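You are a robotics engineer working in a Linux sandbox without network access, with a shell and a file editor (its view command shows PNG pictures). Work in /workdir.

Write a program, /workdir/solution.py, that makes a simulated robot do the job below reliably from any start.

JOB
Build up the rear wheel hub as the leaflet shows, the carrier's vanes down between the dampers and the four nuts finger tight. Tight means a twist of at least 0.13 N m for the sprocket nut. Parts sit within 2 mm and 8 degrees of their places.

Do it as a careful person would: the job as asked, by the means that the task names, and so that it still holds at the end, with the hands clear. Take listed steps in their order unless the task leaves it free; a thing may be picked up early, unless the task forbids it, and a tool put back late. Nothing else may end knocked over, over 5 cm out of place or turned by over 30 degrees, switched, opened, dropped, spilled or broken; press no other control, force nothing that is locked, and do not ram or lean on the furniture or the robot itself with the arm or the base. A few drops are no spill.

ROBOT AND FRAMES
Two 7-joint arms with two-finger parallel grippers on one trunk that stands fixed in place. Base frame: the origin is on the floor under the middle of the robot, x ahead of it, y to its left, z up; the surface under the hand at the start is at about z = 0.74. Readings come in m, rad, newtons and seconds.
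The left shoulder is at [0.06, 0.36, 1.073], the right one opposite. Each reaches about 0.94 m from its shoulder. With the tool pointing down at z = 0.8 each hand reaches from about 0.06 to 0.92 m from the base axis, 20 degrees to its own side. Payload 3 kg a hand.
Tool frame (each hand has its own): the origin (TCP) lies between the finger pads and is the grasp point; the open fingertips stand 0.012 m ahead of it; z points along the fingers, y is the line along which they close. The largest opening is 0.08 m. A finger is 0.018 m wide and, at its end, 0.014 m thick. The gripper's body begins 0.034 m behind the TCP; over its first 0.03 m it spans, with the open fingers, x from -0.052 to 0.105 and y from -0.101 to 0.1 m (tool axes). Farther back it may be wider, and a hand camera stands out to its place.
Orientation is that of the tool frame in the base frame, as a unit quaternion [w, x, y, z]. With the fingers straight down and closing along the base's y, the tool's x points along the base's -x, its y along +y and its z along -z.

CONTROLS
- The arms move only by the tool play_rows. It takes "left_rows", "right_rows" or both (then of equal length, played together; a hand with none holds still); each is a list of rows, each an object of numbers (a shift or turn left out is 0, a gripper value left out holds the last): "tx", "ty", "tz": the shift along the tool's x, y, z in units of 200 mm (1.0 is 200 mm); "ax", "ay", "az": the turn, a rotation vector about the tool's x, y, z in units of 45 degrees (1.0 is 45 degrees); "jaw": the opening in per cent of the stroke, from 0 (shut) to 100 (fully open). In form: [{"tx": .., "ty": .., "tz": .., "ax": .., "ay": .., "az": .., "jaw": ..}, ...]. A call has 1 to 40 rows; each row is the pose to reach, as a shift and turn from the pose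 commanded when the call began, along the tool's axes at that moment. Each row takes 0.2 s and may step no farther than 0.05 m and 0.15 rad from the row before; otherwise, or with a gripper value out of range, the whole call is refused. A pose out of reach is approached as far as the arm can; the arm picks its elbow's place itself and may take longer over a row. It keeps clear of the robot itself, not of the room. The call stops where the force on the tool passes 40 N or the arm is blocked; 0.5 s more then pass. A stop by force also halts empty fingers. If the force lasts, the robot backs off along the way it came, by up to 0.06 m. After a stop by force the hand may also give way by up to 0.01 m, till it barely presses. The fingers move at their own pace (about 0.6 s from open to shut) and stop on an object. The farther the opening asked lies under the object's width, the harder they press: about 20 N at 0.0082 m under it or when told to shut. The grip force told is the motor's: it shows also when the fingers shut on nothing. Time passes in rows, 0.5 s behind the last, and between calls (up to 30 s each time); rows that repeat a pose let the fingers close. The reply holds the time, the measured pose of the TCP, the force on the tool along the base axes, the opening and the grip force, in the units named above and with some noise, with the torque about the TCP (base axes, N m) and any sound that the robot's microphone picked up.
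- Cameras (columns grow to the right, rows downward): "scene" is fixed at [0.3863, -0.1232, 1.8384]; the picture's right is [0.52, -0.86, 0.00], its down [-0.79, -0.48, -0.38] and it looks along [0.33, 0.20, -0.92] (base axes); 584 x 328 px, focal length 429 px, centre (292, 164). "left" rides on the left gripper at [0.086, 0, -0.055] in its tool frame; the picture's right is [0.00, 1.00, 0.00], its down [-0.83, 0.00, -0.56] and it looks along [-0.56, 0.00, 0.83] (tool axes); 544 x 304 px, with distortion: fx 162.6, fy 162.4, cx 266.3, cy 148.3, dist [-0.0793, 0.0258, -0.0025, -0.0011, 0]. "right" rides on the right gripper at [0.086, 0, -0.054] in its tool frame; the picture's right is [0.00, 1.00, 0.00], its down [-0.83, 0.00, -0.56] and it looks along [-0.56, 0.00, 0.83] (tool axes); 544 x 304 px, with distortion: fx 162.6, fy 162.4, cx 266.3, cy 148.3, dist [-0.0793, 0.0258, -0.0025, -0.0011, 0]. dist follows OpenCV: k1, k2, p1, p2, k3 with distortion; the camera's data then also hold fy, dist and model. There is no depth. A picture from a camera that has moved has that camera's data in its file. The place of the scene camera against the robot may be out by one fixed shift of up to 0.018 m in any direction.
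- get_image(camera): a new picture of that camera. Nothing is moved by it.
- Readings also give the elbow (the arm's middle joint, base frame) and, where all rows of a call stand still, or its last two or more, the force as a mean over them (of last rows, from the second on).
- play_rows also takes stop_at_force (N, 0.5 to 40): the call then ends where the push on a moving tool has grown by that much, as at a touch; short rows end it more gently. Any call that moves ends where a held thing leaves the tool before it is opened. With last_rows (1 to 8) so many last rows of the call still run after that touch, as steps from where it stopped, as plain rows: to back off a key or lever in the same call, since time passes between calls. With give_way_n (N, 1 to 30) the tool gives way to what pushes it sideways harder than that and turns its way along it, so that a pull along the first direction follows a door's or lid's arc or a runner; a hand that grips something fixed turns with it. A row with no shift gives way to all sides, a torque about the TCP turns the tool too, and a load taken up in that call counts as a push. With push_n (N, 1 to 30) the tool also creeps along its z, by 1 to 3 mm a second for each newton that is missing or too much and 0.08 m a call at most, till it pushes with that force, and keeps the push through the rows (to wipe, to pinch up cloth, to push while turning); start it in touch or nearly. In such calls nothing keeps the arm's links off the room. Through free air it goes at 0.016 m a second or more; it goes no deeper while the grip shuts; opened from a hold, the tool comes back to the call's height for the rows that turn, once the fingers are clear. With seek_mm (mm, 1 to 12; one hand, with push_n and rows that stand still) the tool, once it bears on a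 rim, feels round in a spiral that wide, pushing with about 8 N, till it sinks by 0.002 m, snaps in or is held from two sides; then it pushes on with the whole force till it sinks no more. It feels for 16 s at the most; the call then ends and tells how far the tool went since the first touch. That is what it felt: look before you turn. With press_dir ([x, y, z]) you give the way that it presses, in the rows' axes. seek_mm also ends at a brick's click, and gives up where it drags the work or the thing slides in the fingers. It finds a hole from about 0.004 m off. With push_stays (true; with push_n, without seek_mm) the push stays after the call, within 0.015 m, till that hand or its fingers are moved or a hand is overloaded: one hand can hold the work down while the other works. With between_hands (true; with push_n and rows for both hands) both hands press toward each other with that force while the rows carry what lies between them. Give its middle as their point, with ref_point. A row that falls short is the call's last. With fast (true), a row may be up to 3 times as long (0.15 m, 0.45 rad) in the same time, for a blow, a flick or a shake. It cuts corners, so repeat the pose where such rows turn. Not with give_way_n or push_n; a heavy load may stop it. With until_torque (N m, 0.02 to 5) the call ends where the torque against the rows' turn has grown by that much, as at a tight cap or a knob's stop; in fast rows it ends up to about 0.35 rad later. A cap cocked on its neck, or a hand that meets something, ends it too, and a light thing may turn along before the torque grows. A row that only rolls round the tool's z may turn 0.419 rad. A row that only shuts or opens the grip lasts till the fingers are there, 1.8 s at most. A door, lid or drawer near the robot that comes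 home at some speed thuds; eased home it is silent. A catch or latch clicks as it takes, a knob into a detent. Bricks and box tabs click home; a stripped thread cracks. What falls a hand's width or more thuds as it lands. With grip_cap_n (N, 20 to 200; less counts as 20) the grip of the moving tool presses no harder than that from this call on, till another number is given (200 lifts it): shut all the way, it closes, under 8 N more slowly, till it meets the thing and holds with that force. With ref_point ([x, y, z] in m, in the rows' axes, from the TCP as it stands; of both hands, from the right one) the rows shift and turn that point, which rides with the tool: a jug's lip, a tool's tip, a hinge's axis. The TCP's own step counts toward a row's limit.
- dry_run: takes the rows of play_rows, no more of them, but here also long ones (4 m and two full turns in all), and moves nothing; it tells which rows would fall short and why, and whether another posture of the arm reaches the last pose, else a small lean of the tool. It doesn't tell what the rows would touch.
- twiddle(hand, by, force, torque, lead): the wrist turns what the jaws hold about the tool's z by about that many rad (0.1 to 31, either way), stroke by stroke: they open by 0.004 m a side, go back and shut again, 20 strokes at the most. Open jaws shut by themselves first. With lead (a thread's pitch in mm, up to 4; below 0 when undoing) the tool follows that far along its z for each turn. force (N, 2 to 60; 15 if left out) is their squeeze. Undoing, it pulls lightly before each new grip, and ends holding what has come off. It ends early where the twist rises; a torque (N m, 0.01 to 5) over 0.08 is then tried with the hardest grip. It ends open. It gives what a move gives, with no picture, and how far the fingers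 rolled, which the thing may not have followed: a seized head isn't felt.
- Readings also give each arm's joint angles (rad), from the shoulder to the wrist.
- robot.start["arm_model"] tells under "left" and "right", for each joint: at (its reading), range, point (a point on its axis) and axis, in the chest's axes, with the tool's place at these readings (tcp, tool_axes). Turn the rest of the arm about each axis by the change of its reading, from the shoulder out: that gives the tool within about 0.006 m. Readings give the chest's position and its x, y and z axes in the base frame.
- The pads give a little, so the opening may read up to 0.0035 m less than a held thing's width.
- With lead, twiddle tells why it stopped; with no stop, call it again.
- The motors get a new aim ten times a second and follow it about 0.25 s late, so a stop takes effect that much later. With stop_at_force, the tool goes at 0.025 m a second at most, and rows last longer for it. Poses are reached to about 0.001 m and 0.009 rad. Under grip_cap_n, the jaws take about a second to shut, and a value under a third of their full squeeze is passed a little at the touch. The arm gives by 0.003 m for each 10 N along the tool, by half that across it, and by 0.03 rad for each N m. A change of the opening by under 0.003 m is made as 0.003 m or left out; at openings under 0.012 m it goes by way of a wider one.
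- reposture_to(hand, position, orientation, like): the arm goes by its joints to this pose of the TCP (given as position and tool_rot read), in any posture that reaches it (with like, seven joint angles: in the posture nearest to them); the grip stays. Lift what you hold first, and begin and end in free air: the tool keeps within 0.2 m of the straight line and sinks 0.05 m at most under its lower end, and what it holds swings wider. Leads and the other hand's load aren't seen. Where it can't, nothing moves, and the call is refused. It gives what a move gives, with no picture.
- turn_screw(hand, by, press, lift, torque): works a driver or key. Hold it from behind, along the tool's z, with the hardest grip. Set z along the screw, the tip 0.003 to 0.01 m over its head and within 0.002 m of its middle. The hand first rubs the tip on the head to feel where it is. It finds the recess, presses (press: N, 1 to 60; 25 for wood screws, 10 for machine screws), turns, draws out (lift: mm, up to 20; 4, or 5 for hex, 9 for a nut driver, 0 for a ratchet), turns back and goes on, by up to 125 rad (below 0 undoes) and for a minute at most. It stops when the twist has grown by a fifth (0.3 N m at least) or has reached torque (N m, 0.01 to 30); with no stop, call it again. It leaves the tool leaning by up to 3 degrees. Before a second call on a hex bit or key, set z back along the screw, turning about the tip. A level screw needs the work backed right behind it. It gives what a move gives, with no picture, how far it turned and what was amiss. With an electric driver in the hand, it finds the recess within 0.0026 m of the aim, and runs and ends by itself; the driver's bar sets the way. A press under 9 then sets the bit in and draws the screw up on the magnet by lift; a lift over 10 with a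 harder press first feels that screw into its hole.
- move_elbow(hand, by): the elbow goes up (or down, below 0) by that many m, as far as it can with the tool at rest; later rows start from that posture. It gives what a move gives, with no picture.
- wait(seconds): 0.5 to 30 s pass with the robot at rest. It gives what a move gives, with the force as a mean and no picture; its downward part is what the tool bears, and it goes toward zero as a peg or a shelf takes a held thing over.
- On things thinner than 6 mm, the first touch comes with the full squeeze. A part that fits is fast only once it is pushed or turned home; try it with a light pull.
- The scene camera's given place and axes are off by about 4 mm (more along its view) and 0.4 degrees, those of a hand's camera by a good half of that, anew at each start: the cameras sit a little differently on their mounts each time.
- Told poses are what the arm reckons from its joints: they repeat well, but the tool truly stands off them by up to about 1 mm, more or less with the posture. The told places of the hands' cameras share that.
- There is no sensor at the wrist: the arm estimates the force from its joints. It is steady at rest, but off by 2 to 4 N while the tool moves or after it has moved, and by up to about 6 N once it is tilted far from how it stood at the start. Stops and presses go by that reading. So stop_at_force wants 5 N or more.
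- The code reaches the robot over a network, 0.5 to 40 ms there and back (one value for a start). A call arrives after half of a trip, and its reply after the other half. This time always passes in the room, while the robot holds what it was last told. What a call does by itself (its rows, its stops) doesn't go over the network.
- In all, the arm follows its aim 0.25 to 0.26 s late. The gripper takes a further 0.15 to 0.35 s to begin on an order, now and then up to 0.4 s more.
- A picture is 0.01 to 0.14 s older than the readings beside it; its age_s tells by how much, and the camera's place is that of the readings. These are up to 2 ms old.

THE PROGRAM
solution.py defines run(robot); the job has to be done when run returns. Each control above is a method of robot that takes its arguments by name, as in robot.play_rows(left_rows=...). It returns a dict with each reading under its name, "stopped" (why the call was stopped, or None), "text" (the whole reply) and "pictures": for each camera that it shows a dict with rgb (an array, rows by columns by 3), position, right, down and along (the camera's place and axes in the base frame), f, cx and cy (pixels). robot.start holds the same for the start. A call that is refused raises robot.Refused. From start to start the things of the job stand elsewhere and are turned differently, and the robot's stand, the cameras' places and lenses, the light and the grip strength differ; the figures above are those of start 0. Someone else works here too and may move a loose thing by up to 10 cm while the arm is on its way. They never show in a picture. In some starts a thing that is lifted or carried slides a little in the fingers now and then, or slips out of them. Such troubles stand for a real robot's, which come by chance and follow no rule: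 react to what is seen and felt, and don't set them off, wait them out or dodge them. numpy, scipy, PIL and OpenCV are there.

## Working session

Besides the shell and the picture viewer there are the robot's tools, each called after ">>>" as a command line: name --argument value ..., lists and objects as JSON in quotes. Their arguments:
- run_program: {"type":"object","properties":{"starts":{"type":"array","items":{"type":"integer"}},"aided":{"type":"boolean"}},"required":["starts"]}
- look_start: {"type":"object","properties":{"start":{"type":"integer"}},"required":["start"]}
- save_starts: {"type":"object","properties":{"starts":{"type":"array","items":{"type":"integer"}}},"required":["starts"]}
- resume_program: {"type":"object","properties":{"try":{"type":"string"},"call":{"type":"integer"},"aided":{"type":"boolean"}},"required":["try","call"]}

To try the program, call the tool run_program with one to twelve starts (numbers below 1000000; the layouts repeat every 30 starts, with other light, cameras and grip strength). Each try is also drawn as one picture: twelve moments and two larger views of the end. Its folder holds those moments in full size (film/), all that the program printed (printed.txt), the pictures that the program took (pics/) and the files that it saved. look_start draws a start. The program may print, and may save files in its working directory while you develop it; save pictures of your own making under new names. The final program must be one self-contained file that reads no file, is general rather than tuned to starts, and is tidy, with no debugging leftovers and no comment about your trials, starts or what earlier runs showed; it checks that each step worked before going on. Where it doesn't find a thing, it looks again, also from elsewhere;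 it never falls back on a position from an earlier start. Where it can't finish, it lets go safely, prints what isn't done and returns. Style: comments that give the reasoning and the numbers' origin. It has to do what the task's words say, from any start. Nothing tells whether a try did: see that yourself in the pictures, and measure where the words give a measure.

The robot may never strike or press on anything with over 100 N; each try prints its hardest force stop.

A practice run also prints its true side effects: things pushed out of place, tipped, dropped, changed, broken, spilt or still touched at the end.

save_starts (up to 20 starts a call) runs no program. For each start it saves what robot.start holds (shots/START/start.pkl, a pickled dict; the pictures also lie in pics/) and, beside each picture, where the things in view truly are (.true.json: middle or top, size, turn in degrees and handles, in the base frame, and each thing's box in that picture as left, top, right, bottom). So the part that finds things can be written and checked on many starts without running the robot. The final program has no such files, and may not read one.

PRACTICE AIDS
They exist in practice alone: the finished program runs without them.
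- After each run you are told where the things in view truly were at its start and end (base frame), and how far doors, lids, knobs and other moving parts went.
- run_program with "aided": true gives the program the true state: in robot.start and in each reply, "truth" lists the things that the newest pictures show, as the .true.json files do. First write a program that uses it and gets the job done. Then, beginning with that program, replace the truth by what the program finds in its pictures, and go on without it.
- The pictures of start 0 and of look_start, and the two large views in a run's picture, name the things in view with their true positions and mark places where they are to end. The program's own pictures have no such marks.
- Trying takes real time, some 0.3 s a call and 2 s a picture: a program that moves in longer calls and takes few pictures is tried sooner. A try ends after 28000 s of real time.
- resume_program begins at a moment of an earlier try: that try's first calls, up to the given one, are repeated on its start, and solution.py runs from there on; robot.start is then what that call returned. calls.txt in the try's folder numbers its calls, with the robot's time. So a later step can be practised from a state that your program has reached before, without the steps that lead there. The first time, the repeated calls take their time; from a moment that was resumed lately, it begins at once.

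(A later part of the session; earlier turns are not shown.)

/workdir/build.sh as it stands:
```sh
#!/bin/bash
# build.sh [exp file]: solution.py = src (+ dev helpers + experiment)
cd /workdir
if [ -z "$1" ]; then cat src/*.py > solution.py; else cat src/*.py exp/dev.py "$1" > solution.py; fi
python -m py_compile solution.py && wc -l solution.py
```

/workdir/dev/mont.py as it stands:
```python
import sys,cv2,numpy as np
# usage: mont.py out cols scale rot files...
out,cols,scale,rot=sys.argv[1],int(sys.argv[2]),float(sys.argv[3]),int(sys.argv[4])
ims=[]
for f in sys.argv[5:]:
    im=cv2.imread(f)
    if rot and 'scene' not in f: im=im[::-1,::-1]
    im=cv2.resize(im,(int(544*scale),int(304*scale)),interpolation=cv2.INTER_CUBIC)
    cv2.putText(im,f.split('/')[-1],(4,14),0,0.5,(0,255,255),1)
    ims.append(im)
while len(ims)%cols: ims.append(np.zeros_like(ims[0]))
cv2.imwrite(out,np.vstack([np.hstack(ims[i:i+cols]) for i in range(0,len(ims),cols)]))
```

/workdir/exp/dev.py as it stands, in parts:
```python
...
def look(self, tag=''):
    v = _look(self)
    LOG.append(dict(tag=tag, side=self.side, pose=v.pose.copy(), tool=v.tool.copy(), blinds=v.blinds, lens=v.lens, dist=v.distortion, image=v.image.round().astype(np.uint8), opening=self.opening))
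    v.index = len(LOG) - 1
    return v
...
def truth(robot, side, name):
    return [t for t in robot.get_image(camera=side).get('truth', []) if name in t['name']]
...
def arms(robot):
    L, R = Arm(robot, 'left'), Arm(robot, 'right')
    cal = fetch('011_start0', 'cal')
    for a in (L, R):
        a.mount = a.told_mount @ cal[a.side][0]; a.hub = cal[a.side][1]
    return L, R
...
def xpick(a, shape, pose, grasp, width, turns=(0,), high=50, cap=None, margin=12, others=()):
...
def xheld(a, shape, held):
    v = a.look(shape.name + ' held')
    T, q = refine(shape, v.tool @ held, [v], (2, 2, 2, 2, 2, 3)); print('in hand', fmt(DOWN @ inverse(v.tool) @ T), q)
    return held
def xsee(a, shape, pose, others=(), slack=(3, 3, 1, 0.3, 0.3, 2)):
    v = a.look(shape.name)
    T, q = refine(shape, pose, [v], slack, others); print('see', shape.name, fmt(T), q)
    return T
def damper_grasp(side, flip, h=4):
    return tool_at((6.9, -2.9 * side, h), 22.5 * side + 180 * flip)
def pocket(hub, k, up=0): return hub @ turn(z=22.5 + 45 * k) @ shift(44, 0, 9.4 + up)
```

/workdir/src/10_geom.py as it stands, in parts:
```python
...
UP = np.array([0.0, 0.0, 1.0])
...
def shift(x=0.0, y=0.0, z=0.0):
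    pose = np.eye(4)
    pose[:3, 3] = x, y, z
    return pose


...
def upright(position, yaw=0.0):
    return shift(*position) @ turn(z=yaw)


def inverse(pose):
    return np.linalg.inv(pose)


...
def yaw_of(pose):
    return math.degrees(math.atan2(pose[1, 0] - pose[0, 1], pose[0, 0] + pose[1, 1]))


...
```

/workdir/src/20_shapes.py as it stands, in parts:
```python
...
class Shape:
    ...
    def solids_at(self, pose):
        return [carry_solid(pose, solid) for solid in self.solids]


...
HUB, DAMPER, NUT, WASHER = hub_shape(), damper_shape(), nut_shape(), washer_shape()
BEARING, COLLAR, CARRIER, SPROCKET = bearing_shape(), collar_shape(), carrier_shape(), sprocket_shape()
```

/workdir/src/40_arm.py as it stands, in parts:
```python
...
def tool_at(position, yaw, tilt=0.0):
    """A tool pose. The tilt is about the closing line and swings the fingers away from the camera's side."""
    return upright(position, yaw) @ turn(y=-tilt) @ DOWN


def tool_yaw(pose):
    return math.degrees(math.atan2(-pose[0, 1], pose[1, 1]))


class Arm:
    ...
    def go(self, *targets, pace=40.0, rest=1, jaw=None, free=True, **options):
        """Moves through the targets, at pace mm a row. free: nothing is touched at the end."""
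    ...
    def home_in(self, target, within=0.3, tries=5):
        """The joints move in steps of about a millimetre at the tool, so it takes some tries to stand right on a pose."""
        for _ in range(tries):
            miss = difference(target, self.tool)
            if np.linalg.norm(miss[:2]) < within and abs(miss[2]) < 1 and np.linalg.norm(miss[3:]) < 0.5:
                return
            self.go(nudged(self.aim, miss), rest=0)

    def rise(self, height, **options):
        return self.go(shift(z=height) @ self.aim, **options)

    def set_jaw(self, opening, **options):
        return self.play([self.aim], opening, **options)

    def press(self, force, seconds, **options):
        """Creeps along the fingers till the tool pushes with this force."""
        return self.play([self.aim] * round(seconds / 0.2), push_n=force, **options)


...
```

```bash
cd /workdir; cut -c1-230 runs/014_start0/printed.txt | head -48; python dev/mont.py tmp/m0.png 3 1.15 1 $(ls runs/014_start0/pics/*left.png | tail -25 | sed -n '2,3p;5,8p;21,23p')
```

```text
  r t360.2 n12 [ 600.6 -349.7  949.9] y0.2 err [ 0.6  0.3 -0.1] [-0.1  0.1  0.2] F [-1.   0.4 -0.4] op 50.2/0   
  l t361.9 n6 [694.8 243.4 879.5] y0.3 err [-0.2  0.4 -0.5] [-0.2  0.1  0.3] F [-1.   0.7  0.7] op 79.9/0   
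  l t363.5 n5 [739.7 253.9 822. ] y20.4 err [0.4 0.  0. ] [ 0.4  0.2 -0.1] F [ 0.4 -0.4 -0.1] op 79.9/0   
far [693.74 242.46 768.28] yaw -2.48 lean [0.   0.01] 0.9871794871794872
  l t364.9 n4 [701.  239.2 798.4] y19.9 err [ 0.5 -0.1  1.1] [ 0.  -0.2 -0.1] F [-0.8  0.6  0.1] op 48.1/0   
near [694.28 242.09 767.79] yaw -2.70 lean [-0.01  0.05]
both [693.83 242.21 768.13] yaw -1.99 lean [-0.   -0.05] 0.9745222929936306
  l t366.3 n4 [701.  238.9 772.1] y20.4 err [ 0.4 -0.2 -0. ] [ 0.  -0.1 -0.1] F [-1.4  0.1 -0.3] op 48.1/0   
  l t367.0 n1 [701.1 239.  772.3] y20.4 err [ 0.7 -0.2  0.1] [ 0.1 -0.3 -0.2] F [-1.4  0.1 -0.2] op 48.1/0   
  l t367.8 n1 [701.3 239.1 772.3] y20.9 err [ 1.4 -0.2  0.3] [-0.2 -0.1  0.1] F [-1.  -0.4 -0.1] op 48.1/0   
  l t368.5 n1 [699.5 239.4 772.4] y20.4 err [0.3 0.2 0.6] [-0.2 -0.3  0. ] F [-0.8 -0.4 -0.3] op 48.1/0   
  l t369.3 n1 [701. 239. 772.] y20.4 err [0.7 0.1 0.5] [-0.1  0.  -0.1] F [-0.3 -0.2 -0.9] op 48.1/0   
  l t370.0 n1 [700.8 239.2 771.7] y20.4 err [0.8 0.2 0. ] [-0.   0.3 -0.2] F [-0.5  0.2 -0.8] op 48.1/0   
  l t371.6 n1 [700.6 239.2 771.9] y20.8 err [0.6 0.2 0.2] [-0.2 -0.2  0.2] F [-1.  -0.6 -0.2] op 34.3/20   
held [-5.27  5.23 -3.74] yaw -22.83 lean [ 0.2  -0.15]
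  l t373.0 n4 [700.8 239.5 796.7] y20.8 err [0.8 0.5 0. ] [-0.2 -0.2  0.2] F [-0.8  1.2 -0.2] op 34.3/20   
in hand [-4.57  4.99 -4.52] yaw -21.53 lean [-0.65 -0.75] 1.0
  l t374.4 n4 [700.2 239.4 906.4] y20.8 err [-0.1  0.2 -0.3] [-0.1 -0.1  0.1] F [-0.5  0.  -1.6] op 34.3/20   
  l t376.3 n7 [678.9  62.1 906.9] y46.2 err [-0.2 -0.2  0.3] [-0.1 -0.2 -0.2] F [ 0.6  0.9 -1.4] op 34.3/20   
see hub [679.29  62.58 806.55] yaw 0.77 lean [ 0.11 -0.05] 0.7611788617886179
  l t378.8 n9 [727.2  80.  837.1] y46.2 err [ 0.1 -0.1 -0.6] [-0.   0.3  0.1] F [ 0.7 -0.1 -0.6] op 34.3/20   
in hand [-4.66  4.96 -4.34] yaw -22.19 lean [-0.2  -0.55] 0.5294117647058824
  l t380.7 n6 [727.   79.9 828.7] y46.2 err [-0.1 -0.2 -0.5] [-0.   0.3  0.1] F [ 0.8  0.7 -0.3] op 34.3/20 {'stop_at_force': 8}  
  l t381.7 n1 [727.2  80.2 828.9] y46.2 err [ 0.1  0.2 -0.1] [ 0.3 -0.2  0. ] F [ 1.3  0.6 -0.1] op 44.3/0   
  l t382.9 n3 [726.7  80.  899.2] y46.2 err [-0.4 -0.   0.2] [ 0.3 -0.2  0. ] F [0.9 0.  1.7] op 44.3/0   
see damper [719.85  80.34 819.82] yaw 22.82 lean [-0.4   1.53] 0.6792452830188679
[719.71  79.96 815.95] yaw 23.27 lean [0. 0.]
  l t384.9 n7 [627.  243.9 880.1] y-0.0 err [0.  0.9 0.1] [ 0.2  0.1 -0. ] F [ 0.4  0.6 -0.3] op 44.3/0   
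  l t386.6 n6 [670.1 228.5 822.2] y-24.5 err [-0.3 -0.6  0.2] [-0.3 -0.3  0. ] F [ 0.2  0.3 -0.5] op 79.9/0   
far [625.91 242.68 768.07] yaw -2.41 lean [0.04 0.02] 0.9487179487179487
  l t388.0 n4 [633.2 245.3 798. ] y-25.0 err [0.3 0.  0.9] [ 0.1 -0.1 -0.1] F [-0.3 -0.4 -0.2] op 48.1/0   
near [625.87 242.23 768.01] yaw -2.41 lean [0.05 0.  ]
both [625.9  242.46 768.05] yaw -2.26 lean [ 0.06 -0.02] 0.9617834394904459
  l t389.4 n4 [632.7 244.9 771.7] y-25.0 err [-0.2 -0.2 -0.4] [ 0.1 -0.1 -0.2] F [-0.5 -0.7 -0.4] op 48.1/0   
  l t391.1 n1 [632.9 245.  771.9] y-25.0 err [ 0.1 -0.  -0. ] [-0.1  0.2 -0.1] F [-0.9 -0.5 -0.2] op 34.3/20   
held [-5.27 -5.25 -3.87] yaw 22.69 lean [-0.09 -0.14]
  l t392.4 n4 [632.9 245.2 797.3] y-25.0 err [0.1 0.2 0.4] [-0.1  0.2 -0.1] F [-0.7 -0.2 -0.8] op 34.3/20   
in hand [-4.17 -5.12 -4.61] yaw 21.08 lean [-1.17  0.65] 1.0
  l t393.8 n4 [633.3 244.9 906.7] y-25.0 err [ 0.4 -0.2 -0.3] [-0.1  0.1 -0.1] F [ 0.5  0.2 -0.8] op 34.3/20   
  l t396.5 n11 [680.   62.7 906.3] y45.4 err [ 0.7  0.1 -0.3] [ 0.  -0.1 -0.2] F [-0.9  0.3  0.1] op 34.3/20   
see hub [679.05  62.48 806.44] yaw 0.90 lean [-0.08  0.05] 0.7744282744282744
  l t399.1 n9 [695.3 111.4 837.8] y45.9 err [0.1 0.6 0.1] [ 0.2 -0.1  0.2] F [-0.1 -1.4 -0.1] op 34.3/20   
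  l t399.8 n1 [695.  110.  837.7] y45.9 err [-0.1 -0.5  0.1] [0.1 0.4 0.3] F [-0.8 -1.  -0.2] op 34.3/19   
  l t400.5 n1 [695.2 111.4 837.9] y45.4 err [-0.1  0.   0.3] [-0.2  0.1 -0. ] F [-0.3 -1.   0. ] op 34.3/19   
  l t401.2 n1 [694.9 110.3 837.9] y45.9 err [-0.3 -0.5  0.5] [-0.   0.1  0.2] F [-0.6 -0.9 -0.3] op 34.3/19   
  l t402.0 n1 [695.9 111.  837.6] y45.9 err [ 0.4 -0.4  0.4] [0.  0.1 0.4] F [-0.5 -0.6  0.1] op 34.3/19   
  l t402.7 n1 [694.6 111.  837.6] y45.3 err [-0.1 -0.2  0.3] [-0.1  0.4 -0. ] F [-0.4 -0.7 -0.3] op 34.3/19   
in hand [-4.78 -5.8  -4.02] yaw 22.39 lean [-0.24 -0.07] 0.5094339622641509
```

View /workdir/tmp/m0.png

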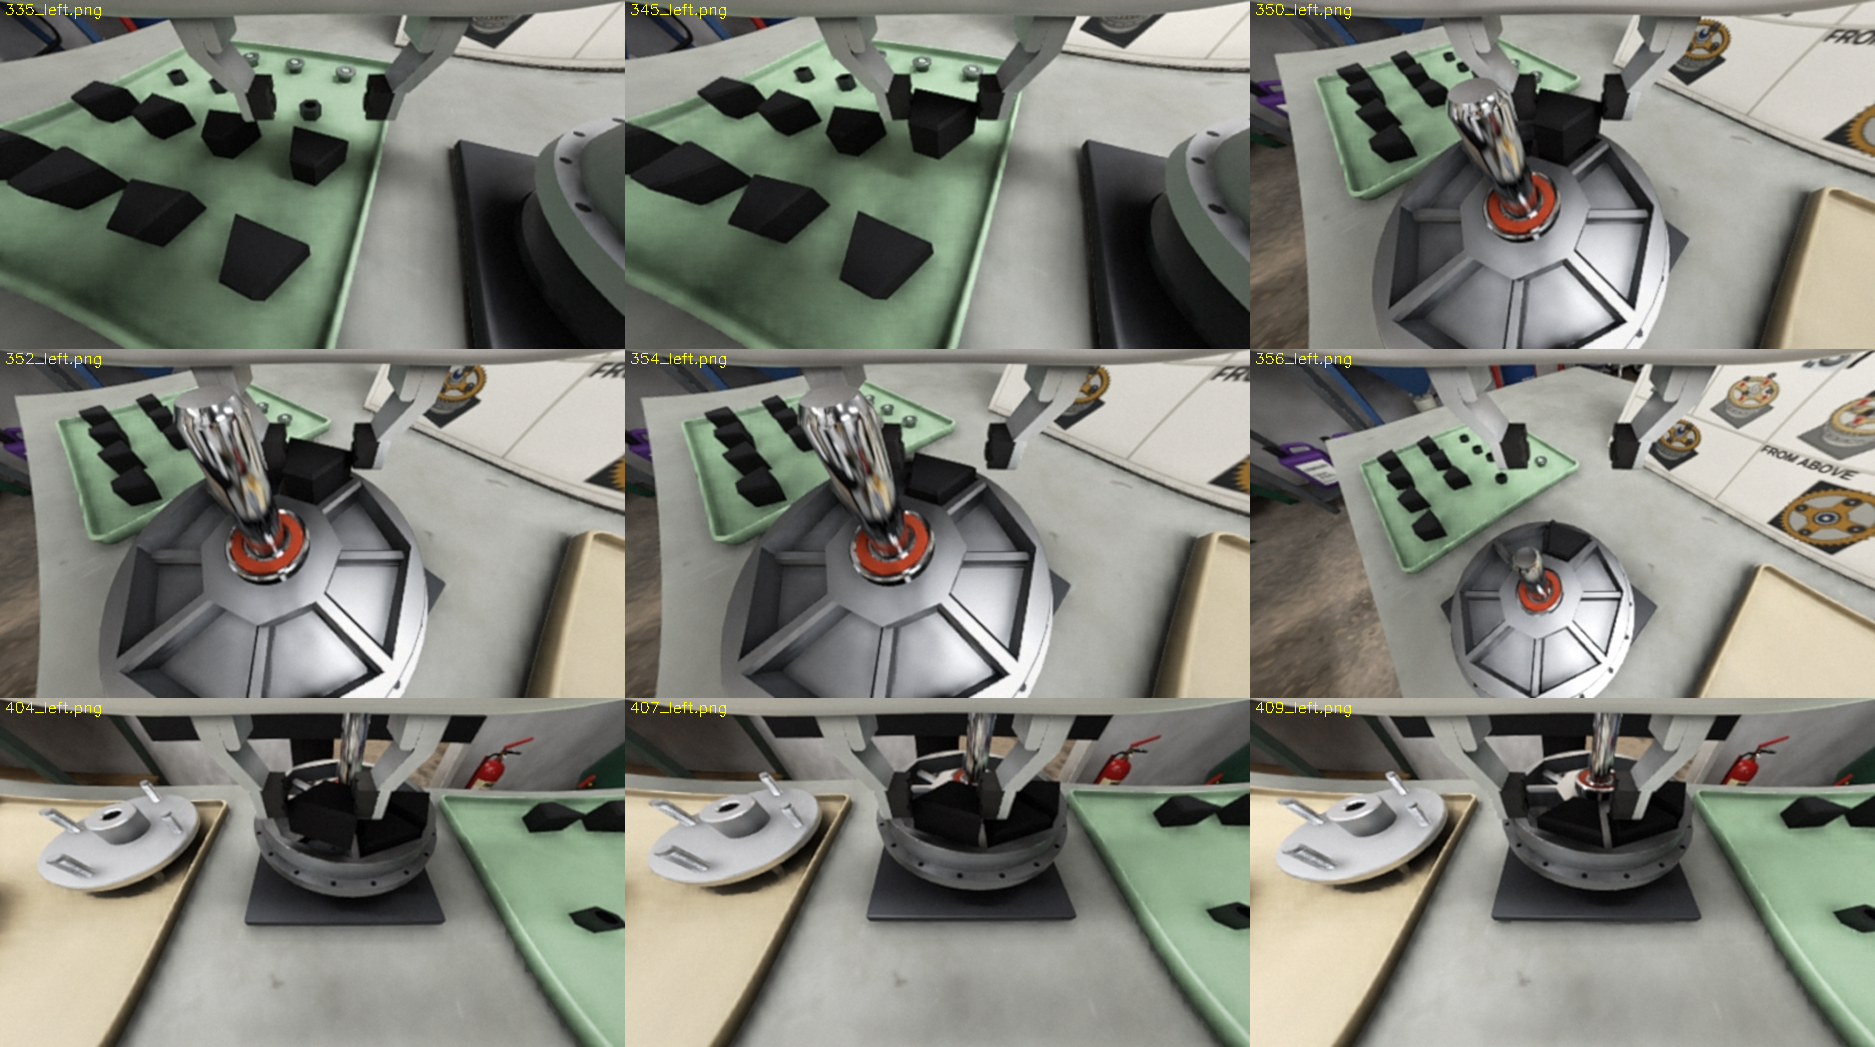

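```bash
cd /workdir; tail -1 runs/014_start0/calls.txt; cat > exp/e5.py <<'E'
def body_(robot):
    L, R = arms(robot)
    hub = L.hub; placed = [s for k in (0, 1, 7) for s in DAMPER.solids_at(pocket(hub, k))]
    L.rise(20)
    for (x, y, yaw), k, side, flip in (((627, 311, 7), 2, -1, 1), ((627, 379, -6), 3, -1, 1), ((695, 379, -6), 4, -1, 1), ((695, 447, 0), 5, 1, 0), ((627, 447, 0), 6, 1, 0)):
        L.go(tool_at((x, y, 900), 180 * flip))
        held = xpick(L, DAMPER, upright((x, y, 768), yaw), damper_grasp(side, flip), 36, turns=range(-8, 9, 4), margin=6)
        L.rise(110)
        T = pocket(hub, k) @ inverse(held)
        L.go(tool_at(hub[:3, 3] + 100 * UP, tool_yaw(T)), rest=2)
        hub = xsee(L, HUB, hub, DAMPER.solids_at(L.tool @ held) + placed); hub = upright(hub[:3, 3], yaw_of(hub))
        L.go(pocket(hub, k, 85) @ inverse(held), pocket(hub, k, 18) @ inverse(held), pace=20, rest=2)
        L.go(pocket(hub, k, 9.5) @ inverse(held), pace=2, stop_at_force=8)
        L.set_jaw(44)
        L.rise(8, jaw=44); L.set_jaw(0); L.go(tool_at(pocket(hub, k, 16)[:3, 3], tool_yaw(L.aim))); L.press(10, 1.2)
        print('touch', L.tool[2, 3] - 12 - hub[2, 3])
        L.rise(90)
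        placed += DAMPER.solids_at(pocket(hub, k))
    L.go(tool_at(hub[:3, 3] + 100 * UP, 0), rest=2, jaw=80)
    hub = xsee(L, HUB, hub, placed)
    print(truth(robot, 'left', 'damper'))
    L.go(tool_at((650, 400, 950), 0))
E
./build.sh exp/e5.py
```

```text
365 436.1 s get_image
661 solution.py
```

>>> resume_program --try "014_start0" --call 365 --aided true

```text
start 0: the program ran to its end; ended at 591 s after 117 calls; force stops 0; side effects: none; picture: runs/015_start0/film.png
truly, at the start (base frame, m): rear wheel hub middle [0.833, 0.059, 0.803], turned -89.0 degrees; wheel bearing middle [0.635, -0.308, 0.751], turned -4.0 degrees; rubber damper middle [0.627, 0.447, 0.756], turned 0.0 degrees; rubber damper middle [0.627, 0.379, 0.756], turned -6.0 degrees; rubber damper middle [0.627, 0.311, 0.756], turned 7.0 degrees; rubber damper middle [0.627, 0.243, 0.756], turned -2.0 degrees; rubber damper middle [0.695, 0.447, 0.756], turned 0.0 degrees; rubber damper middle [0.695, 0.379, 0.756], turned -6.0 degrees; rubber damper middle [0.695, 0.311, 0.756], turned 7.0 degrees; rubber damper middle [0.695, 0.243, 0.756], turned -2.0 degrees; sprocket carrier middle [0.676, -0.152, 0.767], turned -90.0 degrees; gold sprocket middle [0.805, -0.284, 0.767], turned -90.0 degrees; steel washer middle [0.825, 0.435, 0.753], turned -90.0 degrees; steel washer middle [0.825, 0.375, 0.753], turned -90.0 degrees; steel washer middle [0.825, 0.315, 0.753], turned -90.0 degrees; steel washer middle [0.825, 0.255, 0.753], turned -90.0 degrees
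truly, at the end (base frame, m): rear wheel hub middle [0.68, 0.063, 0.803], turned -89.0 degrees; wheel bearing middle [0.68, 0.063, 0.807], turned 26.0 degrees; rubber damper middle [0.697, 0.023, 0.804], turned -66.0 degrees; rubber damper middle [0.638, 0.078, 0.804], turned 159.0 degrees; rubber damper middle [0.662, 0.103, 0.804], turned 113.0 degrees; rubber damper middle [0.696, 0.104, 0.804], turned 68.0 degrees; rubber damper middle [0.664, 0.022, 0.804], turned -111.0 degrees; rubber damper middle [0.64, 0.045, 0.804], turned -156.0 degrees; rubber damper middle [0.721, 0.047, 0.804], turned -21.0 degrees; rubber damper middle [0.72, 0.08, 0.804], turned 24.0 degrees; sprocket carrier middle [0.676, -0.152, 0.767], turned -90.0 degrees; gold sprocket middle [0.805, -0.284, 0.767], turned -90.0 degrees; steel washer middle [0.825, 0.435, 0.753], turned -90.0 degrees; steel washer middle [0.825, 0.375, 0.753], turned -90.0 degrees; steel washer middle [0.825, 0.315, 0.753], turned -90.0 degrees; steel washer middle [0.825, 0.255, 0.753], turned -90.0 degrees
.  -0.1] op 34.3/20   
see hub [678.88  61.3  806.93] yaw 1.08 lean [ 0.19 -0.26] 0.8678260869565217
  l t576.6 n9 [697.2  13.1 838.9] y-43.9 err [-0.3 -0.   0. ] [ 0.1 -0.1  0. ] F [ 0.1 -0.1 -0.3] op 34.3/20   
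  l t578.3 n6 [698.   13.5 830.2] y-43.9 err [ 0.5  0.4 -0.2] [ 0.  -0.2  0. ] F [ 1.8 -0.2  0. ] op 34.3/20 {'stop_at_force': 8}  
  l t579.4 n1 [698.   13.5 830.1] y-43.9 err [ 0.3  0.2 -0.2] [-0.2  0.3  0.1] F [ 0.2 -0.4 -0.1] op 44.3/0   
  l t580.3 n2 [698.   13.7 838.4] y-43.9 err [0.3 0.4 0.1] [-0.2  0.3  0.1] F [-0.4 -0.8 -0.5] op 44.3/0   
  l t582.0 n1 [698.   13.7 838.4] y-43.9 err [0.2 0.3 0.1] [-0.1  0.2  0. ] F [-0.4 -0.8 -0.5] op 0.0/15   
  l t582.9 n2 [696.2  20.7 832.2] y-43.9 err [-0.3 -0.3 -0.1] [0.2 0.4 0. ] F [-0.3  0.2 -0.1] op 0.0/16   
  l t584.6 n6 [696.5  20.5 827. ] y-43.9 err [ 0.1 -0.4 -5.3] [-0.1  0.   0. ] F [-3.9  1.5 10.1] op 0.0/15 {'push_n': 10}  
touch 8.070490232649377
  l t586.0 n4 [696.1  20.6 911.5] y-43.9 err [-0.4  0.1 -2. ] [ 0.2  0.3 -0. ] F [ 1.  -0.9 -0.2] op 0.0/16   
  l t588.1 n8 [679.6  61.9 906.6] y-0.3 err [ 0.7  0.6 -0.3] [-0.3 -0.3 -0.3] F [-0.9 -0.8 -0.9] op 79.9/0   
see hub [680.16  61.89 806.57] yaw 1.43 lean [0.41 0.38] 0.7910714285714285
[{'name': 'rubber damper', 'centre': [0.697, 0.023, 0.804], 'size': [0.028, 0.039, 0.024], 'yaw': -66.0, 'tilt': 0, 'foot_top_z': [0.792, 0.816]}, {'name': 'rubber damper', 'centre': [0.638, 0.078, 0.804], 'size': [0.028, 0.039, 0.024], 'yaw': 159.0, 'tilt': 0, 'foot_top_z': [0.792, 0.816]}, {'name': 'rubber damper', 'centre': [0.662, 0.103, 0.804], 'size': [0.028, 0.039, 0.024], 'yaw': 113.0, 'tilt': 0, 'foot_top_z': [0.792, 0.816]}, {'name': 'rubber damper', 'centre': [0.696, 0.104, 0.804], 'size': [0.028, 0.039, 0.024], 'yaw': 68.0, 'tilt': 0, 'foot_top_z': [0.792, 0.816]}, {'name': 'rubber damper', 'centre': [0.664, 0.022, 0.804], 'size': [0.028, 0.039, 0.024], 'yaw': -111.0, 'tilt': 0, 'foot_top_z': [0.792, 0.816]}, {'name': 'rubber damper', 'centre': [0.64, 0.045, 0.804],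 'size': [0.028, 0.039, 0.024], 'yaw': -156.0, 'tilt': 0, 'foot_top_z': [0.792, 0.816]}, {'name': 'rubber damper', 'centre': [0.721, 0.047, 0.804], 'size': [0.028, 0.039, 0.024], 'yaw': -21.0, 'tilt': 0, 'foot_top_z': [0.792, 0.816]}, {'name': 'rubber damper', 'centre': [0.72, 0.08, 0.804], 'size': [0.028, 0.039, 0.024], 'yaw': 24.0, 'tilt': 0, 'foot_top_z': [0.792, 0.816]}]
  l t590.9 n10 [650.2 400.1 950.1] y-0.0 err [0.2 0.1 0.1] [-0.1 -0.2 -0. ] F [-1.8 -0.3 -0.4] op 79.9/0
```

```bash
cd /workdir; grep -E "^(see|touch|in hand|held)|stop_at|push_n" runs/015_start0/printed.txt | cut -c1-200; tail -1 runs/015_start0/calls.txt; cat > exp/e6.py <<'E'
def body_(robot):
    L, R = arms(robot)
    hub = R.hub; placed = [s for k in range(8) for s in DAMPER.solids_at(pocket(hub, k))]
    R.go(tool_at(hub[:3, 3] + 90 * UP, 46), rest=2, jaw=80)
    hub = xsee(R, HUB, hub, placed); hub = upright(hub[:3, 3], yaw_of(hub))
    R.go(tool_at((676, -152, 900), 45))
    held = xpick(R, CARRIER, upright((676, -152, 768), 0), tool_at((0, 0, 15), 45), 40, turns=range(-4, 5, 2), high=60)
    def over(z): return hub @ shift(z=z) @ inverse(held)
    R.rise(115); R.go(over(59 + 24.3 + 8), rest=2)
    xheld(R, CARRIER, held)
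    R.go(over(59 + 12), pace=5); R.home_in(over(59 + 12))
    R.go(over(45), pace=4, stop_at_force=8); R.look()
    R.go(over(16), pace=3, stop_at_force=8); R.look()
    R.press(12, 1.2); print('disc', (R.tool @ held)[2, 3] - hub[2, 3])
    R.set_jaw(56); R.rise(60, jaw=56); R.set_jaw(80)
    car = xsee(R, CARRIER, hub @ shift(z=17.4), slack=(2, 2, 3, 1, 1, 3)); car = upright(car[:3, 3], yaw_of(car))
    print(truth(robot, 'right', 'carrier'))
    R.rise(20); R.go(tool_at((805, -284, 900), 45))
    held = xpick(R, SPROCKET, upright((805, -284, 770), 0), tool_at((0, 0, 3), 45), 62, turns=range(-4, 5, 2), high=60)
    def over(z): return car @ shift(z=z) @ inverse(held)
    R.rise(115); R.go(over(65), rest=2)
    xheld(R, SPROCKET, held)
    R.go(over(31), pace=8, stop_at_force=8); R.home_in(over(31)); R.look()
    R.go(over(10), pace=2, stop_at_force=8); R.look()
    R.set_jaw(72); R.rise(60, jaw=72); R.set_jaw(80)
    spr = xsee(R, SPROCKET, car @ shift(z=6), slack=(2, 2, 3, 1, 1, 3))
    print(truth(robot, 'right', 'sprocket'))
E
./build.sh exp/e6.py
```

```text
held [ 5.06  5.57 -4.41] yaw -157.62 lean [0.05 0.47]
in hand [ 4.77  4.56 -4.28] yaw -156.94 lean [-1.17  0.2 ] 0.9811320754716981
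see hub [678.2   61.38 806.81] yaw 0.81 lean [ 0.02 -0.27] 0.8171355498721228
  l t456.9 n6 [655.5 106.5 833.1] y-89.0 err [ 0.4 -0.3  3. ] [ 0.2 -0.   0. ] F [ 0.5 -2.8  4.2] op 34.3/20 {'stop_at_force': 8}  
  l t463.9 n6 [660.4 102.6 826.9] y-88.9 err [-0.2  0.6 -5.2] [ 0.1 -0.   0.2] F [-4.7  1.1  9.9] op 0.0/14 {'push_n': 10}  
touch 8.089713688506777
held [ 5.52  5.53 -3.68] yaw -157.65 lean [-0.33 -0.08]
in hand [ 5.52  4.49 -4.11] yaw -157.44 lean [-0.88 -0.18] 0.9615384615384616
see hub [679.12  61.02 806.95] yaw 0.61 lean [ 0.28 -0.24] 0.8305732484076433
  l t486.4 n5 [630.5  77.4 829.5] y-44.0 err [ 0.   0.1 -0.1] [ 0.  -0.1  0.2] F [ 1.3 -0.8  0. ] op 34.3/19 {'stop_at_force': 8}  
  l t492.2 n6 [638.2  77.2 827.1] y-44.6 err [-0.  -0.2 -5.3] [-0.   0.1 -0.2] F [-3.3  1.9  9.5] op 0.0/16 {'push_n': 10}  
touch 8.148663285657221
held [ 5.87  5.07 -5.1 ] yaw -157.28 lean [0.22 0.06]
in hand [ 5.88  4.56 -5.49] yaw -157.16 lean [0.05 0.2 ] 0.8679245283018868
see hub [679.8   61.81 806.56] yaw 1.06 lean [0.33 0.27] 0.7493188010899182
  l t520.7 n6 [634.   38.9 830.7] y1.0 err [ 0.3 -0.2  0.2] [-0.1 -0.2  0.2] F [-0.5  1.6 -0.1] op 34.3/20 {'stop_at_force': 8}  
  l t527.0 n6 [639.7  43.7 827. ] y0.9 err [ 0.3 -0.5 -4.9] [-0.1 -0.  -0.1] F [-4.4  3.6 10.2] op 0.0/16 {'push_n': 10}  
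touch 8.442818897731627
held [-5.31  5.38 -4.15] yaw -22.70 lean [-0.16 -0.2 ]
in hand [-4.6   4.68 -4.65] yaw -22.42 lean [-1.27 -0.36] 1.0
see hub [678.45  61.18 807.01] yaw 1.18 lean [ 0.01 -0.3 ] 0.7774030354131535
  l t548.2 n6 [656.8  15.6 829.7] y-88.5 err [-0.4  0.9 -0.4] [ 0.1 -0.1  0.1] F [-1.4  0.  -0.2] op 34.3/20 {'stop_at_force': 8}  
  l t554.0 n6 [662.7  20.3 827.2] y-88.5 err [ 0.3  0.  -5.1] [0. 0. 0.] F [-4.5  2.8  9.2] op 0.0/16 {'push_n': 10}  
touch 8.19414657857169
held [-6.19  4.96 -4.59] yaw -22.45 lean [-0.4  -0.27]
in hand [-5.54  4.53 -5.4 ] yaw -21.43 lean [-1.52 -0.89] 1.0
see hub [678.88  61.3  806.93] yaw 1.08 lean [ 0.19 -0.26] 0.8678260869565217
  l t578.3 n6 [698.   13.5 830.2] y-43.9 err [ 0.5  0.4 -0.2] [ 0.  -0.2  0. ] F [ 1.8 -0.2  0. ] op 34.3/20 {'stop_at_force': 8}  
  l t584.6 n6 [696.5  20.5 827. ] y-43.9 err [ 0.1 -0.4 -5.3] [-0.1  0.   0. ] F [-3.9  1.5 10.1] op 0.0/15 {'push_n': 10}  
touch 8.070490232649377
see hub [680.16  61.89 806.57] yaw 1.43 lean [0.41 0.38] 0.7910714285714285
482 590.9 s play_rows
666 solution.py
```

>>> resume_program --try "015_start0" --call 482 --aided true

```text
start 0: the program ran to its end; ended at 652 s after 61 calls; force stops 0; side effects: none; picture: runs/016_start0/film.png
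truly, at the start (base frame, m): rear wheel hub middle [0.833, 0.059, 0.803], turned -89.0 degrees; wheel bearing middle [0.635, -0.308, 0.751], turned -4.0 degrees; rubber damper middle [0.627, 0.447, 0.756], turned 0.0 degrees; rubber damper middle [0.627, 0.379, 0.756], turned -6.0 degrees; rubber damper middle [0.627, 0.311, 0.756], turned 7.0 degrees; rubber damper middle [0.627, 0.243, 0.756], turned -2.0 degrees; rubber damper middle [0.695, 0.447, 0.756], turned 0.0 degrees; rubber damper middle [0.695, 0.379, 0.756], turned -6.0 degrees; rubber damper middle [0.695, 0.311, 0.756], turned 7.0 degrees; rubber damper middle [0.695, 0.243, 0.756], turned -2.0 degrees; sprocket carrier middle [0.676, -0.152, 0.767], turned -90.0 degrees; gold sprocket middle [0.805, -0.284, 0.767], turned -90.0 degrees; steel washer middle [0.825, 0.435, 0.753], turned -90.0 degrees; steel washer middle [0.825, 0.375, 0.753], turned -90.0 degrees; steel washer middle [0.825, 0.315, 0.753], turned -90.0 degrees; steel washer middle [0.825, 0.255, 0.753], turned -90.0 degrees
truly, at the end (base frame, m): rear wheel hub middle [0.68, 0.063, 0.803], turned -89.0 degrees; wheel bearing middle [0.68, 0.063, 0.807], turned 26.0 degrees; rubber damper middle [0.698, 0.023, 0.804], turned -66.0 degrees; rubber damper middle [0.638, 0.078, 0.804], turned 159.0 degrees; rubber damper middle [0.662, 0.103, 0.804], turned 113.0 degrees; rubber damper middle [0.696, 0.104, 0.804], turned 69.0 degrees; rubber damper middle [0.664, 0.022, 0.804], turned -111.0 degrees; rubber damper middle [0.64, 0.045, 0.804], turned -156.0 degrees; rubber damper middle [0.721, 0.047, 0.804], turned -21.0 degrees; rubber damper middle [0.72, 0.08, 0.804], turned 23.0 degrees; sprocket carrier middle [0.68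, 0.063, 0.823], turned -89.0 degrees; gold sprocket middle [0.68, 0.063, 0.827], turned -89.0 degrees; steel washer middle [0.825, 0.435, 0.753], turned -90.0 degrees; steel washer middle [0.825, 0.375, 0.753], turned -90.0 degrees; steel washer middle [0.825, 0.315, 0.753], turned -90.0 degrees; steel washer middle [0.825, 0.255, 0.753], turned -90.0 degrees
t631.6 n1 [ 805.6 -284.6  773.2] y44.2 err [0.3 0.2 0.1] [-0.  -0.1 -0.3] F [-0.4 -0.9  2.3] op 79.7/0   
  r t632.5 n1 [ 805.1 -283.5  773.1] y44.7 err [0.2 0.8 0.1] [ 0.1  0.3 -0.2] F [ 0.2 -0.1  1.8] op 79.7/0   
  r t633.2 n1 [ 805.1 -284.2  772.8] y44.7 err [ 0.2  0.8 -0.1] [-0.2 -0.1 -0.1] F [-0.1 -0.4  2.4] op 79.7/0   
  r t634.8 n1 [ 805.  -284.1  772.9] y44.7 err [ 0.1  0.9 -0. ] [-0.1 -0.  -0.1] F [-0.5 -0.7  2. ] op 59.7/20   
held [ 0.08 -0.15 -2.83] yaw -45.09 lean [ 0.12 -0.3 ]
  r t636.1 n4 [ 804.7 -284.2  797.7] y44.7 err [-0.2  0.8 -0.2] [-0.1 -0.  -0.1] F [ 0.  -1.1 -2.4] op 59.7/20   
in hand [-0.16 -0.03 -2.79] yaw -45.75 lean [-0.01 -0.04] 0.8159509202453987
  r t637.5 n4 [ 804.8 -284.7  913. ] y44.7 err [-0.1 -0.   0.1] [-0. -0. -0.] F [ 0.9 -2.  -1. ] op 59.7/20   
  r t640.5 n12 [680.3  62.7 890.8] y45.9 err [-0.1  0.  -1. ] [ 0.2  0.1 -0. ] F [-0.6 -1.2 -2.9] op 59.7/20   
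in hand [-0.18 -0.04 -2.91] yaw -45.52 lean [ 0.06 -0.14] 0.8711656441717791
  r t642.6 n6 [680.3  62.  858.1] y45.9 err [-0.1 -0.7  0.3] [-0.3 -0.2 -0. ] F [-1.6 -0.8  0.9] op 59.7/20 {'stop_at_force': 8}  
  r t643.3 n1 [681.1  63.3 858.1] y45.9 err [0.7 0.3 0.5] [ 0.1 -0.  -0. ] F [-0.7 -1.2  0.2] op 59.7/20   
  r t644.0 n1 [679.3  62.7 858.1] y45.9 err [-0.4  0.3  0.8] [-0.2 -0.3 -0.1] F [-0.4 -0.7 -1.5] op 59.7/20   
  r t644.7 n1 [680.3  62.3 857.2] y45.9 err [-0.5 -0.   0.2] [-0.  -0.2 -0.1] F [-0.4 -1.6 -2.5] op 59.7/20   
  r t645.5 n1 [681.2  62.6 858.1] y45.9 err [ 0.3 -0.1  0.5] [ 0.2 -0.1 -0.1] F [-0.5 -1.9 -3.5] op 59.7/20   
  r t646.2 n1 [680.   63.  858.4] y45.9 err [-0.1  0.2  1.1] [-0.3  0.2 -0.1] F [ 0.4 -2.  -2.4] op 59.7/20   
  r t649.2 n12 [680.1  62.5 837.1] y45.9 err [-0.3 -0.2  0.3] [-0.2 -0.1 -0. ] F [-0.6  1.2 -0.4] op 59.7/20 {'stop_at_force': 8}  
  r t650.3 n1 [680.2  62.5 837.3] y45.9 err [-0.1 -0.1  0.4] [-0.2 -0.1 -0. ] F [0.  0.5 1.3] op 71.8/0   
  r t651.4 n3 [680.7  62.8 897. ] y45.9 err [0.4 0.2 0.1] [-0.2 -0.1 -0. ] F [ 0.  -2.   1.2] op 71.8/0   
  r t652.4 n1 [680.8  62.8 896.9] y45.9 err [ 0.4  0.1 -0.1] [-0.1 -0.1 -0. ] F [ 0.  -2.1  1.1] op 79.9/0   
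see sprocket [680.09  62.03 829.75] yaw 0.69 lean [0.19 0.19] 0.8434343434343434
[{'name': 'sprocket carrier', 'centre': [0.68, 0.063, 0.823], 'size': [0.134, 0.134, 0.046], 'yaw': -89.0, 'tilt': 0, 'foot_top_z': [0.8, 0.846]}, {'name': 'gold sprocket', 'centre': [0.68, 0.063, 0.827], 'size': [0.169, 0.169, 0.006], 'yaw': -89.0, 'tilt': 0, 'foot_top_z': [0.824, 0.83]}]
```

```bash
cd /workdir; cut -c1-250 runs/016_start0/printed.txt | head -32; python dev/mont.py tmp/m0.png 3 1.15 1 $(ls runs/016_start0/pics/*right.png | tail -16 | sed -n '3,7p;11,14p')
```

```text
  r t594.1 n13 [682.5  62.3 899.4] y45.6 err [ 2.5 -0.4  2.1] [ 0.1  0.  -0.4] F [-1.8 -2.1  0.6] op 79.9/0   
see hub [680.3   62.93 807.35] yaw 1.33 lean [0.23 0.23] 0.8635477582846004
  r t596.4 n7 [ 676.3 -152.4  899.2] y45.0 err [ 0.3 -0.4 -0.8] [ 0.2 -0.2  0. ] F [0.2 0.  0.2] op 79.9/0   
  r t597.8 n4 [ 704.  -123.7  842.6] y45.0 err [-0.3  0.  -0.4] [ 0.3 -0.1  0. ] F [-1.  -1.4  0. ] op 79.9/0   
far [ 676.04 -151.19  767.6 ] yaw -0.49 lean [ 0.19 -0.34] 0.740139211136891
  r t599.2 n4 [ 676.4 -151.7  807.7] y44.7 err [ 0.4 -0.5  0.1] [-0.   0.1  0.2] F [-0.4  0.7  0.4] op 64.0/0   
near [ 676.49 -152.03  767.83] yaw -0.50 lean [ 0.06 -0.29]
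both [ 676.33 -151.55  767.66] yaw -0.08 lean [ 0.44 -0.89] 0.6674937965260546
  r t600.7 n4 [ 676.7 -151.9  782.6] y44.7 err [ 0.4 -0.4 -0.1] [-0.   0.1 -0.2] F [-0.5 -0.8  2.5] op 64.0/0   
  r t601.5 n1 [ 676.5 -151.3  782.8] y45.2 err [0.4 0.  0.1] [ 0.3 -0.3  0.1] F [ 0.2 -1.2  1.8] op 64.0/0   
  r t602.2 n1 [ 676.1 -151.3  782.6] y44.7 err [0.2 0.3 0. ] [-0.2 -0.1 -0.2] F [0.6 1.4 0.9] op 64.0/0   
  r t602.9 n1 [ 676.2 -151.7  782.9] y45.0 err [0.1 0.1 0.3] [-0.   0.1 -0. ] F [-0.3 -0.6 -0.7] op 64.0/0   
  r t604.7 n1 [ 676.1 -151.9  782.8] y45.0 err [-0.  -0.1  0.2] [-0.   0.1 -0. ] F [-1.9 -0.4  0.7] op 38.6/20   
held [  0.41   0.02 -15.14] yaw -45.11 lean [-0.02  0.26]
  r t606.0 n4 [ 676.4 -151.7  807.7] y45.0 err [0.3 0.1 0.1] [-0.   0.1 -0. ] F [-1.  -0.9 -3.4] op 38.6/20   
in hand [ -0.1   -0.11 -14.59] yaw -46.08 lean [ 0.03 -0.22] 0.7022058823529411
  r t607.5 n4 [ 675.9 -151.6  923. ] y45.0 err [-0.3  0.2  0.4] [-0.  0. -0.] F [ 1.3 -1.4 -3.9] op 38.6/20   
  r t609.6 n8 [679.6  62.9 913.1] y46.7 err [-0.5  0.3 -0.7] [ 0.  -0.   0.2] F [-0.7 -1.4 -4.8] op 38.6/20   
in hand [-2.00e-02  1.00e-02 -1.47e+01] yaw -45.18 lean [ 0.03 -0.04] 0.7335766423357665
  r t611.2 n5 [680.3  62.5 893.8] y46.7 err [ 0.2 -0.1  0.3] [ 0.  -0.   0.2] F [-1.2 -2.2 -3.5] op 38.6/20   
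  r t613.3 n8 [680.4  62.8 867.4] y46.2 err [ 0.3  0.2 -0.1] [ 0.  -0.  -0.3] F [-1.  -0.4 -1.7] op 38.6/20 {'stop_at_force': 8}  
  r t616.1 n11 [680.5  62.3 838.8] y46.2 err [ 0.4 -0.3  0.3] [-0.1 -0.2 -0.3] F [-0.8 -2.  -0.3] op 38.6/20 {'stop_at_force': 8}  
  r t617.9 n6 [680.6  62.4 838.8] y46.0 err [ 0.4 -0.1  0.2] [-0.  -0.1 -0.4] F [-4.  -4.2  8.1] op 38.6/20 {'push_n': 12}  
disc 16.308498324636275
  r t619.8 n1 [680.7  62.5 839. ] y46.2 err [0.1 0.1 3. ] [ 0.  -0.   0.2] F [-0.9 -2.1  2.2] op 55.6/0   
  r t620.9 n3 [680.1  62.5 894. ] y46.2 err [-0.5  0.1 -2. ] [ 0.  -0.   0.2] F [-1.4 -1.5  0.4] op 55.6/0   
  r t622.1 n1 [680.1  62.6 894. ] y46.4 err [-0.1  0.1 -0.2] [ 0.  -0.   0.3] F [-1.7 -1.2  0.3] op 79.7/0   
see carrier [680.57  62.62 823.96] yaw 0.83 lean [-0.04 -0.19] 0.7073732718894009
[{'name': 'sprocket carrier', 'centre': [0.68, 0.063, 0.823], 'size': [0.134, 0.134, 0.046], 'yaw': -89.0, 'tilt': 0, 'foot_top_z': [0.8, 0.846]}]
  r t623.1 n2 [680.1  62.5 913.8] y46.4 err [-0.1  0.  -0.4] [ 0.  -0.   0.3] F [-1.4 -2.2 -1.4] op 79.7/0   
  r t626.0 n11 [ 804.9 -284.7  900.1] y45.2 err [-0.1 -0.7  0.1] [0.1 0.1 0.2] F [-1.1 -1.   0. ] op 79.7/0   
  r t627.3 n4 [ 833.6 -255.6  832.8] y44.7 err [ 0.3  0.1 -0.2] [-0.2 -0.3 -0.3] F [-1.6 -1.   0.5] op 79.7/0   
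```

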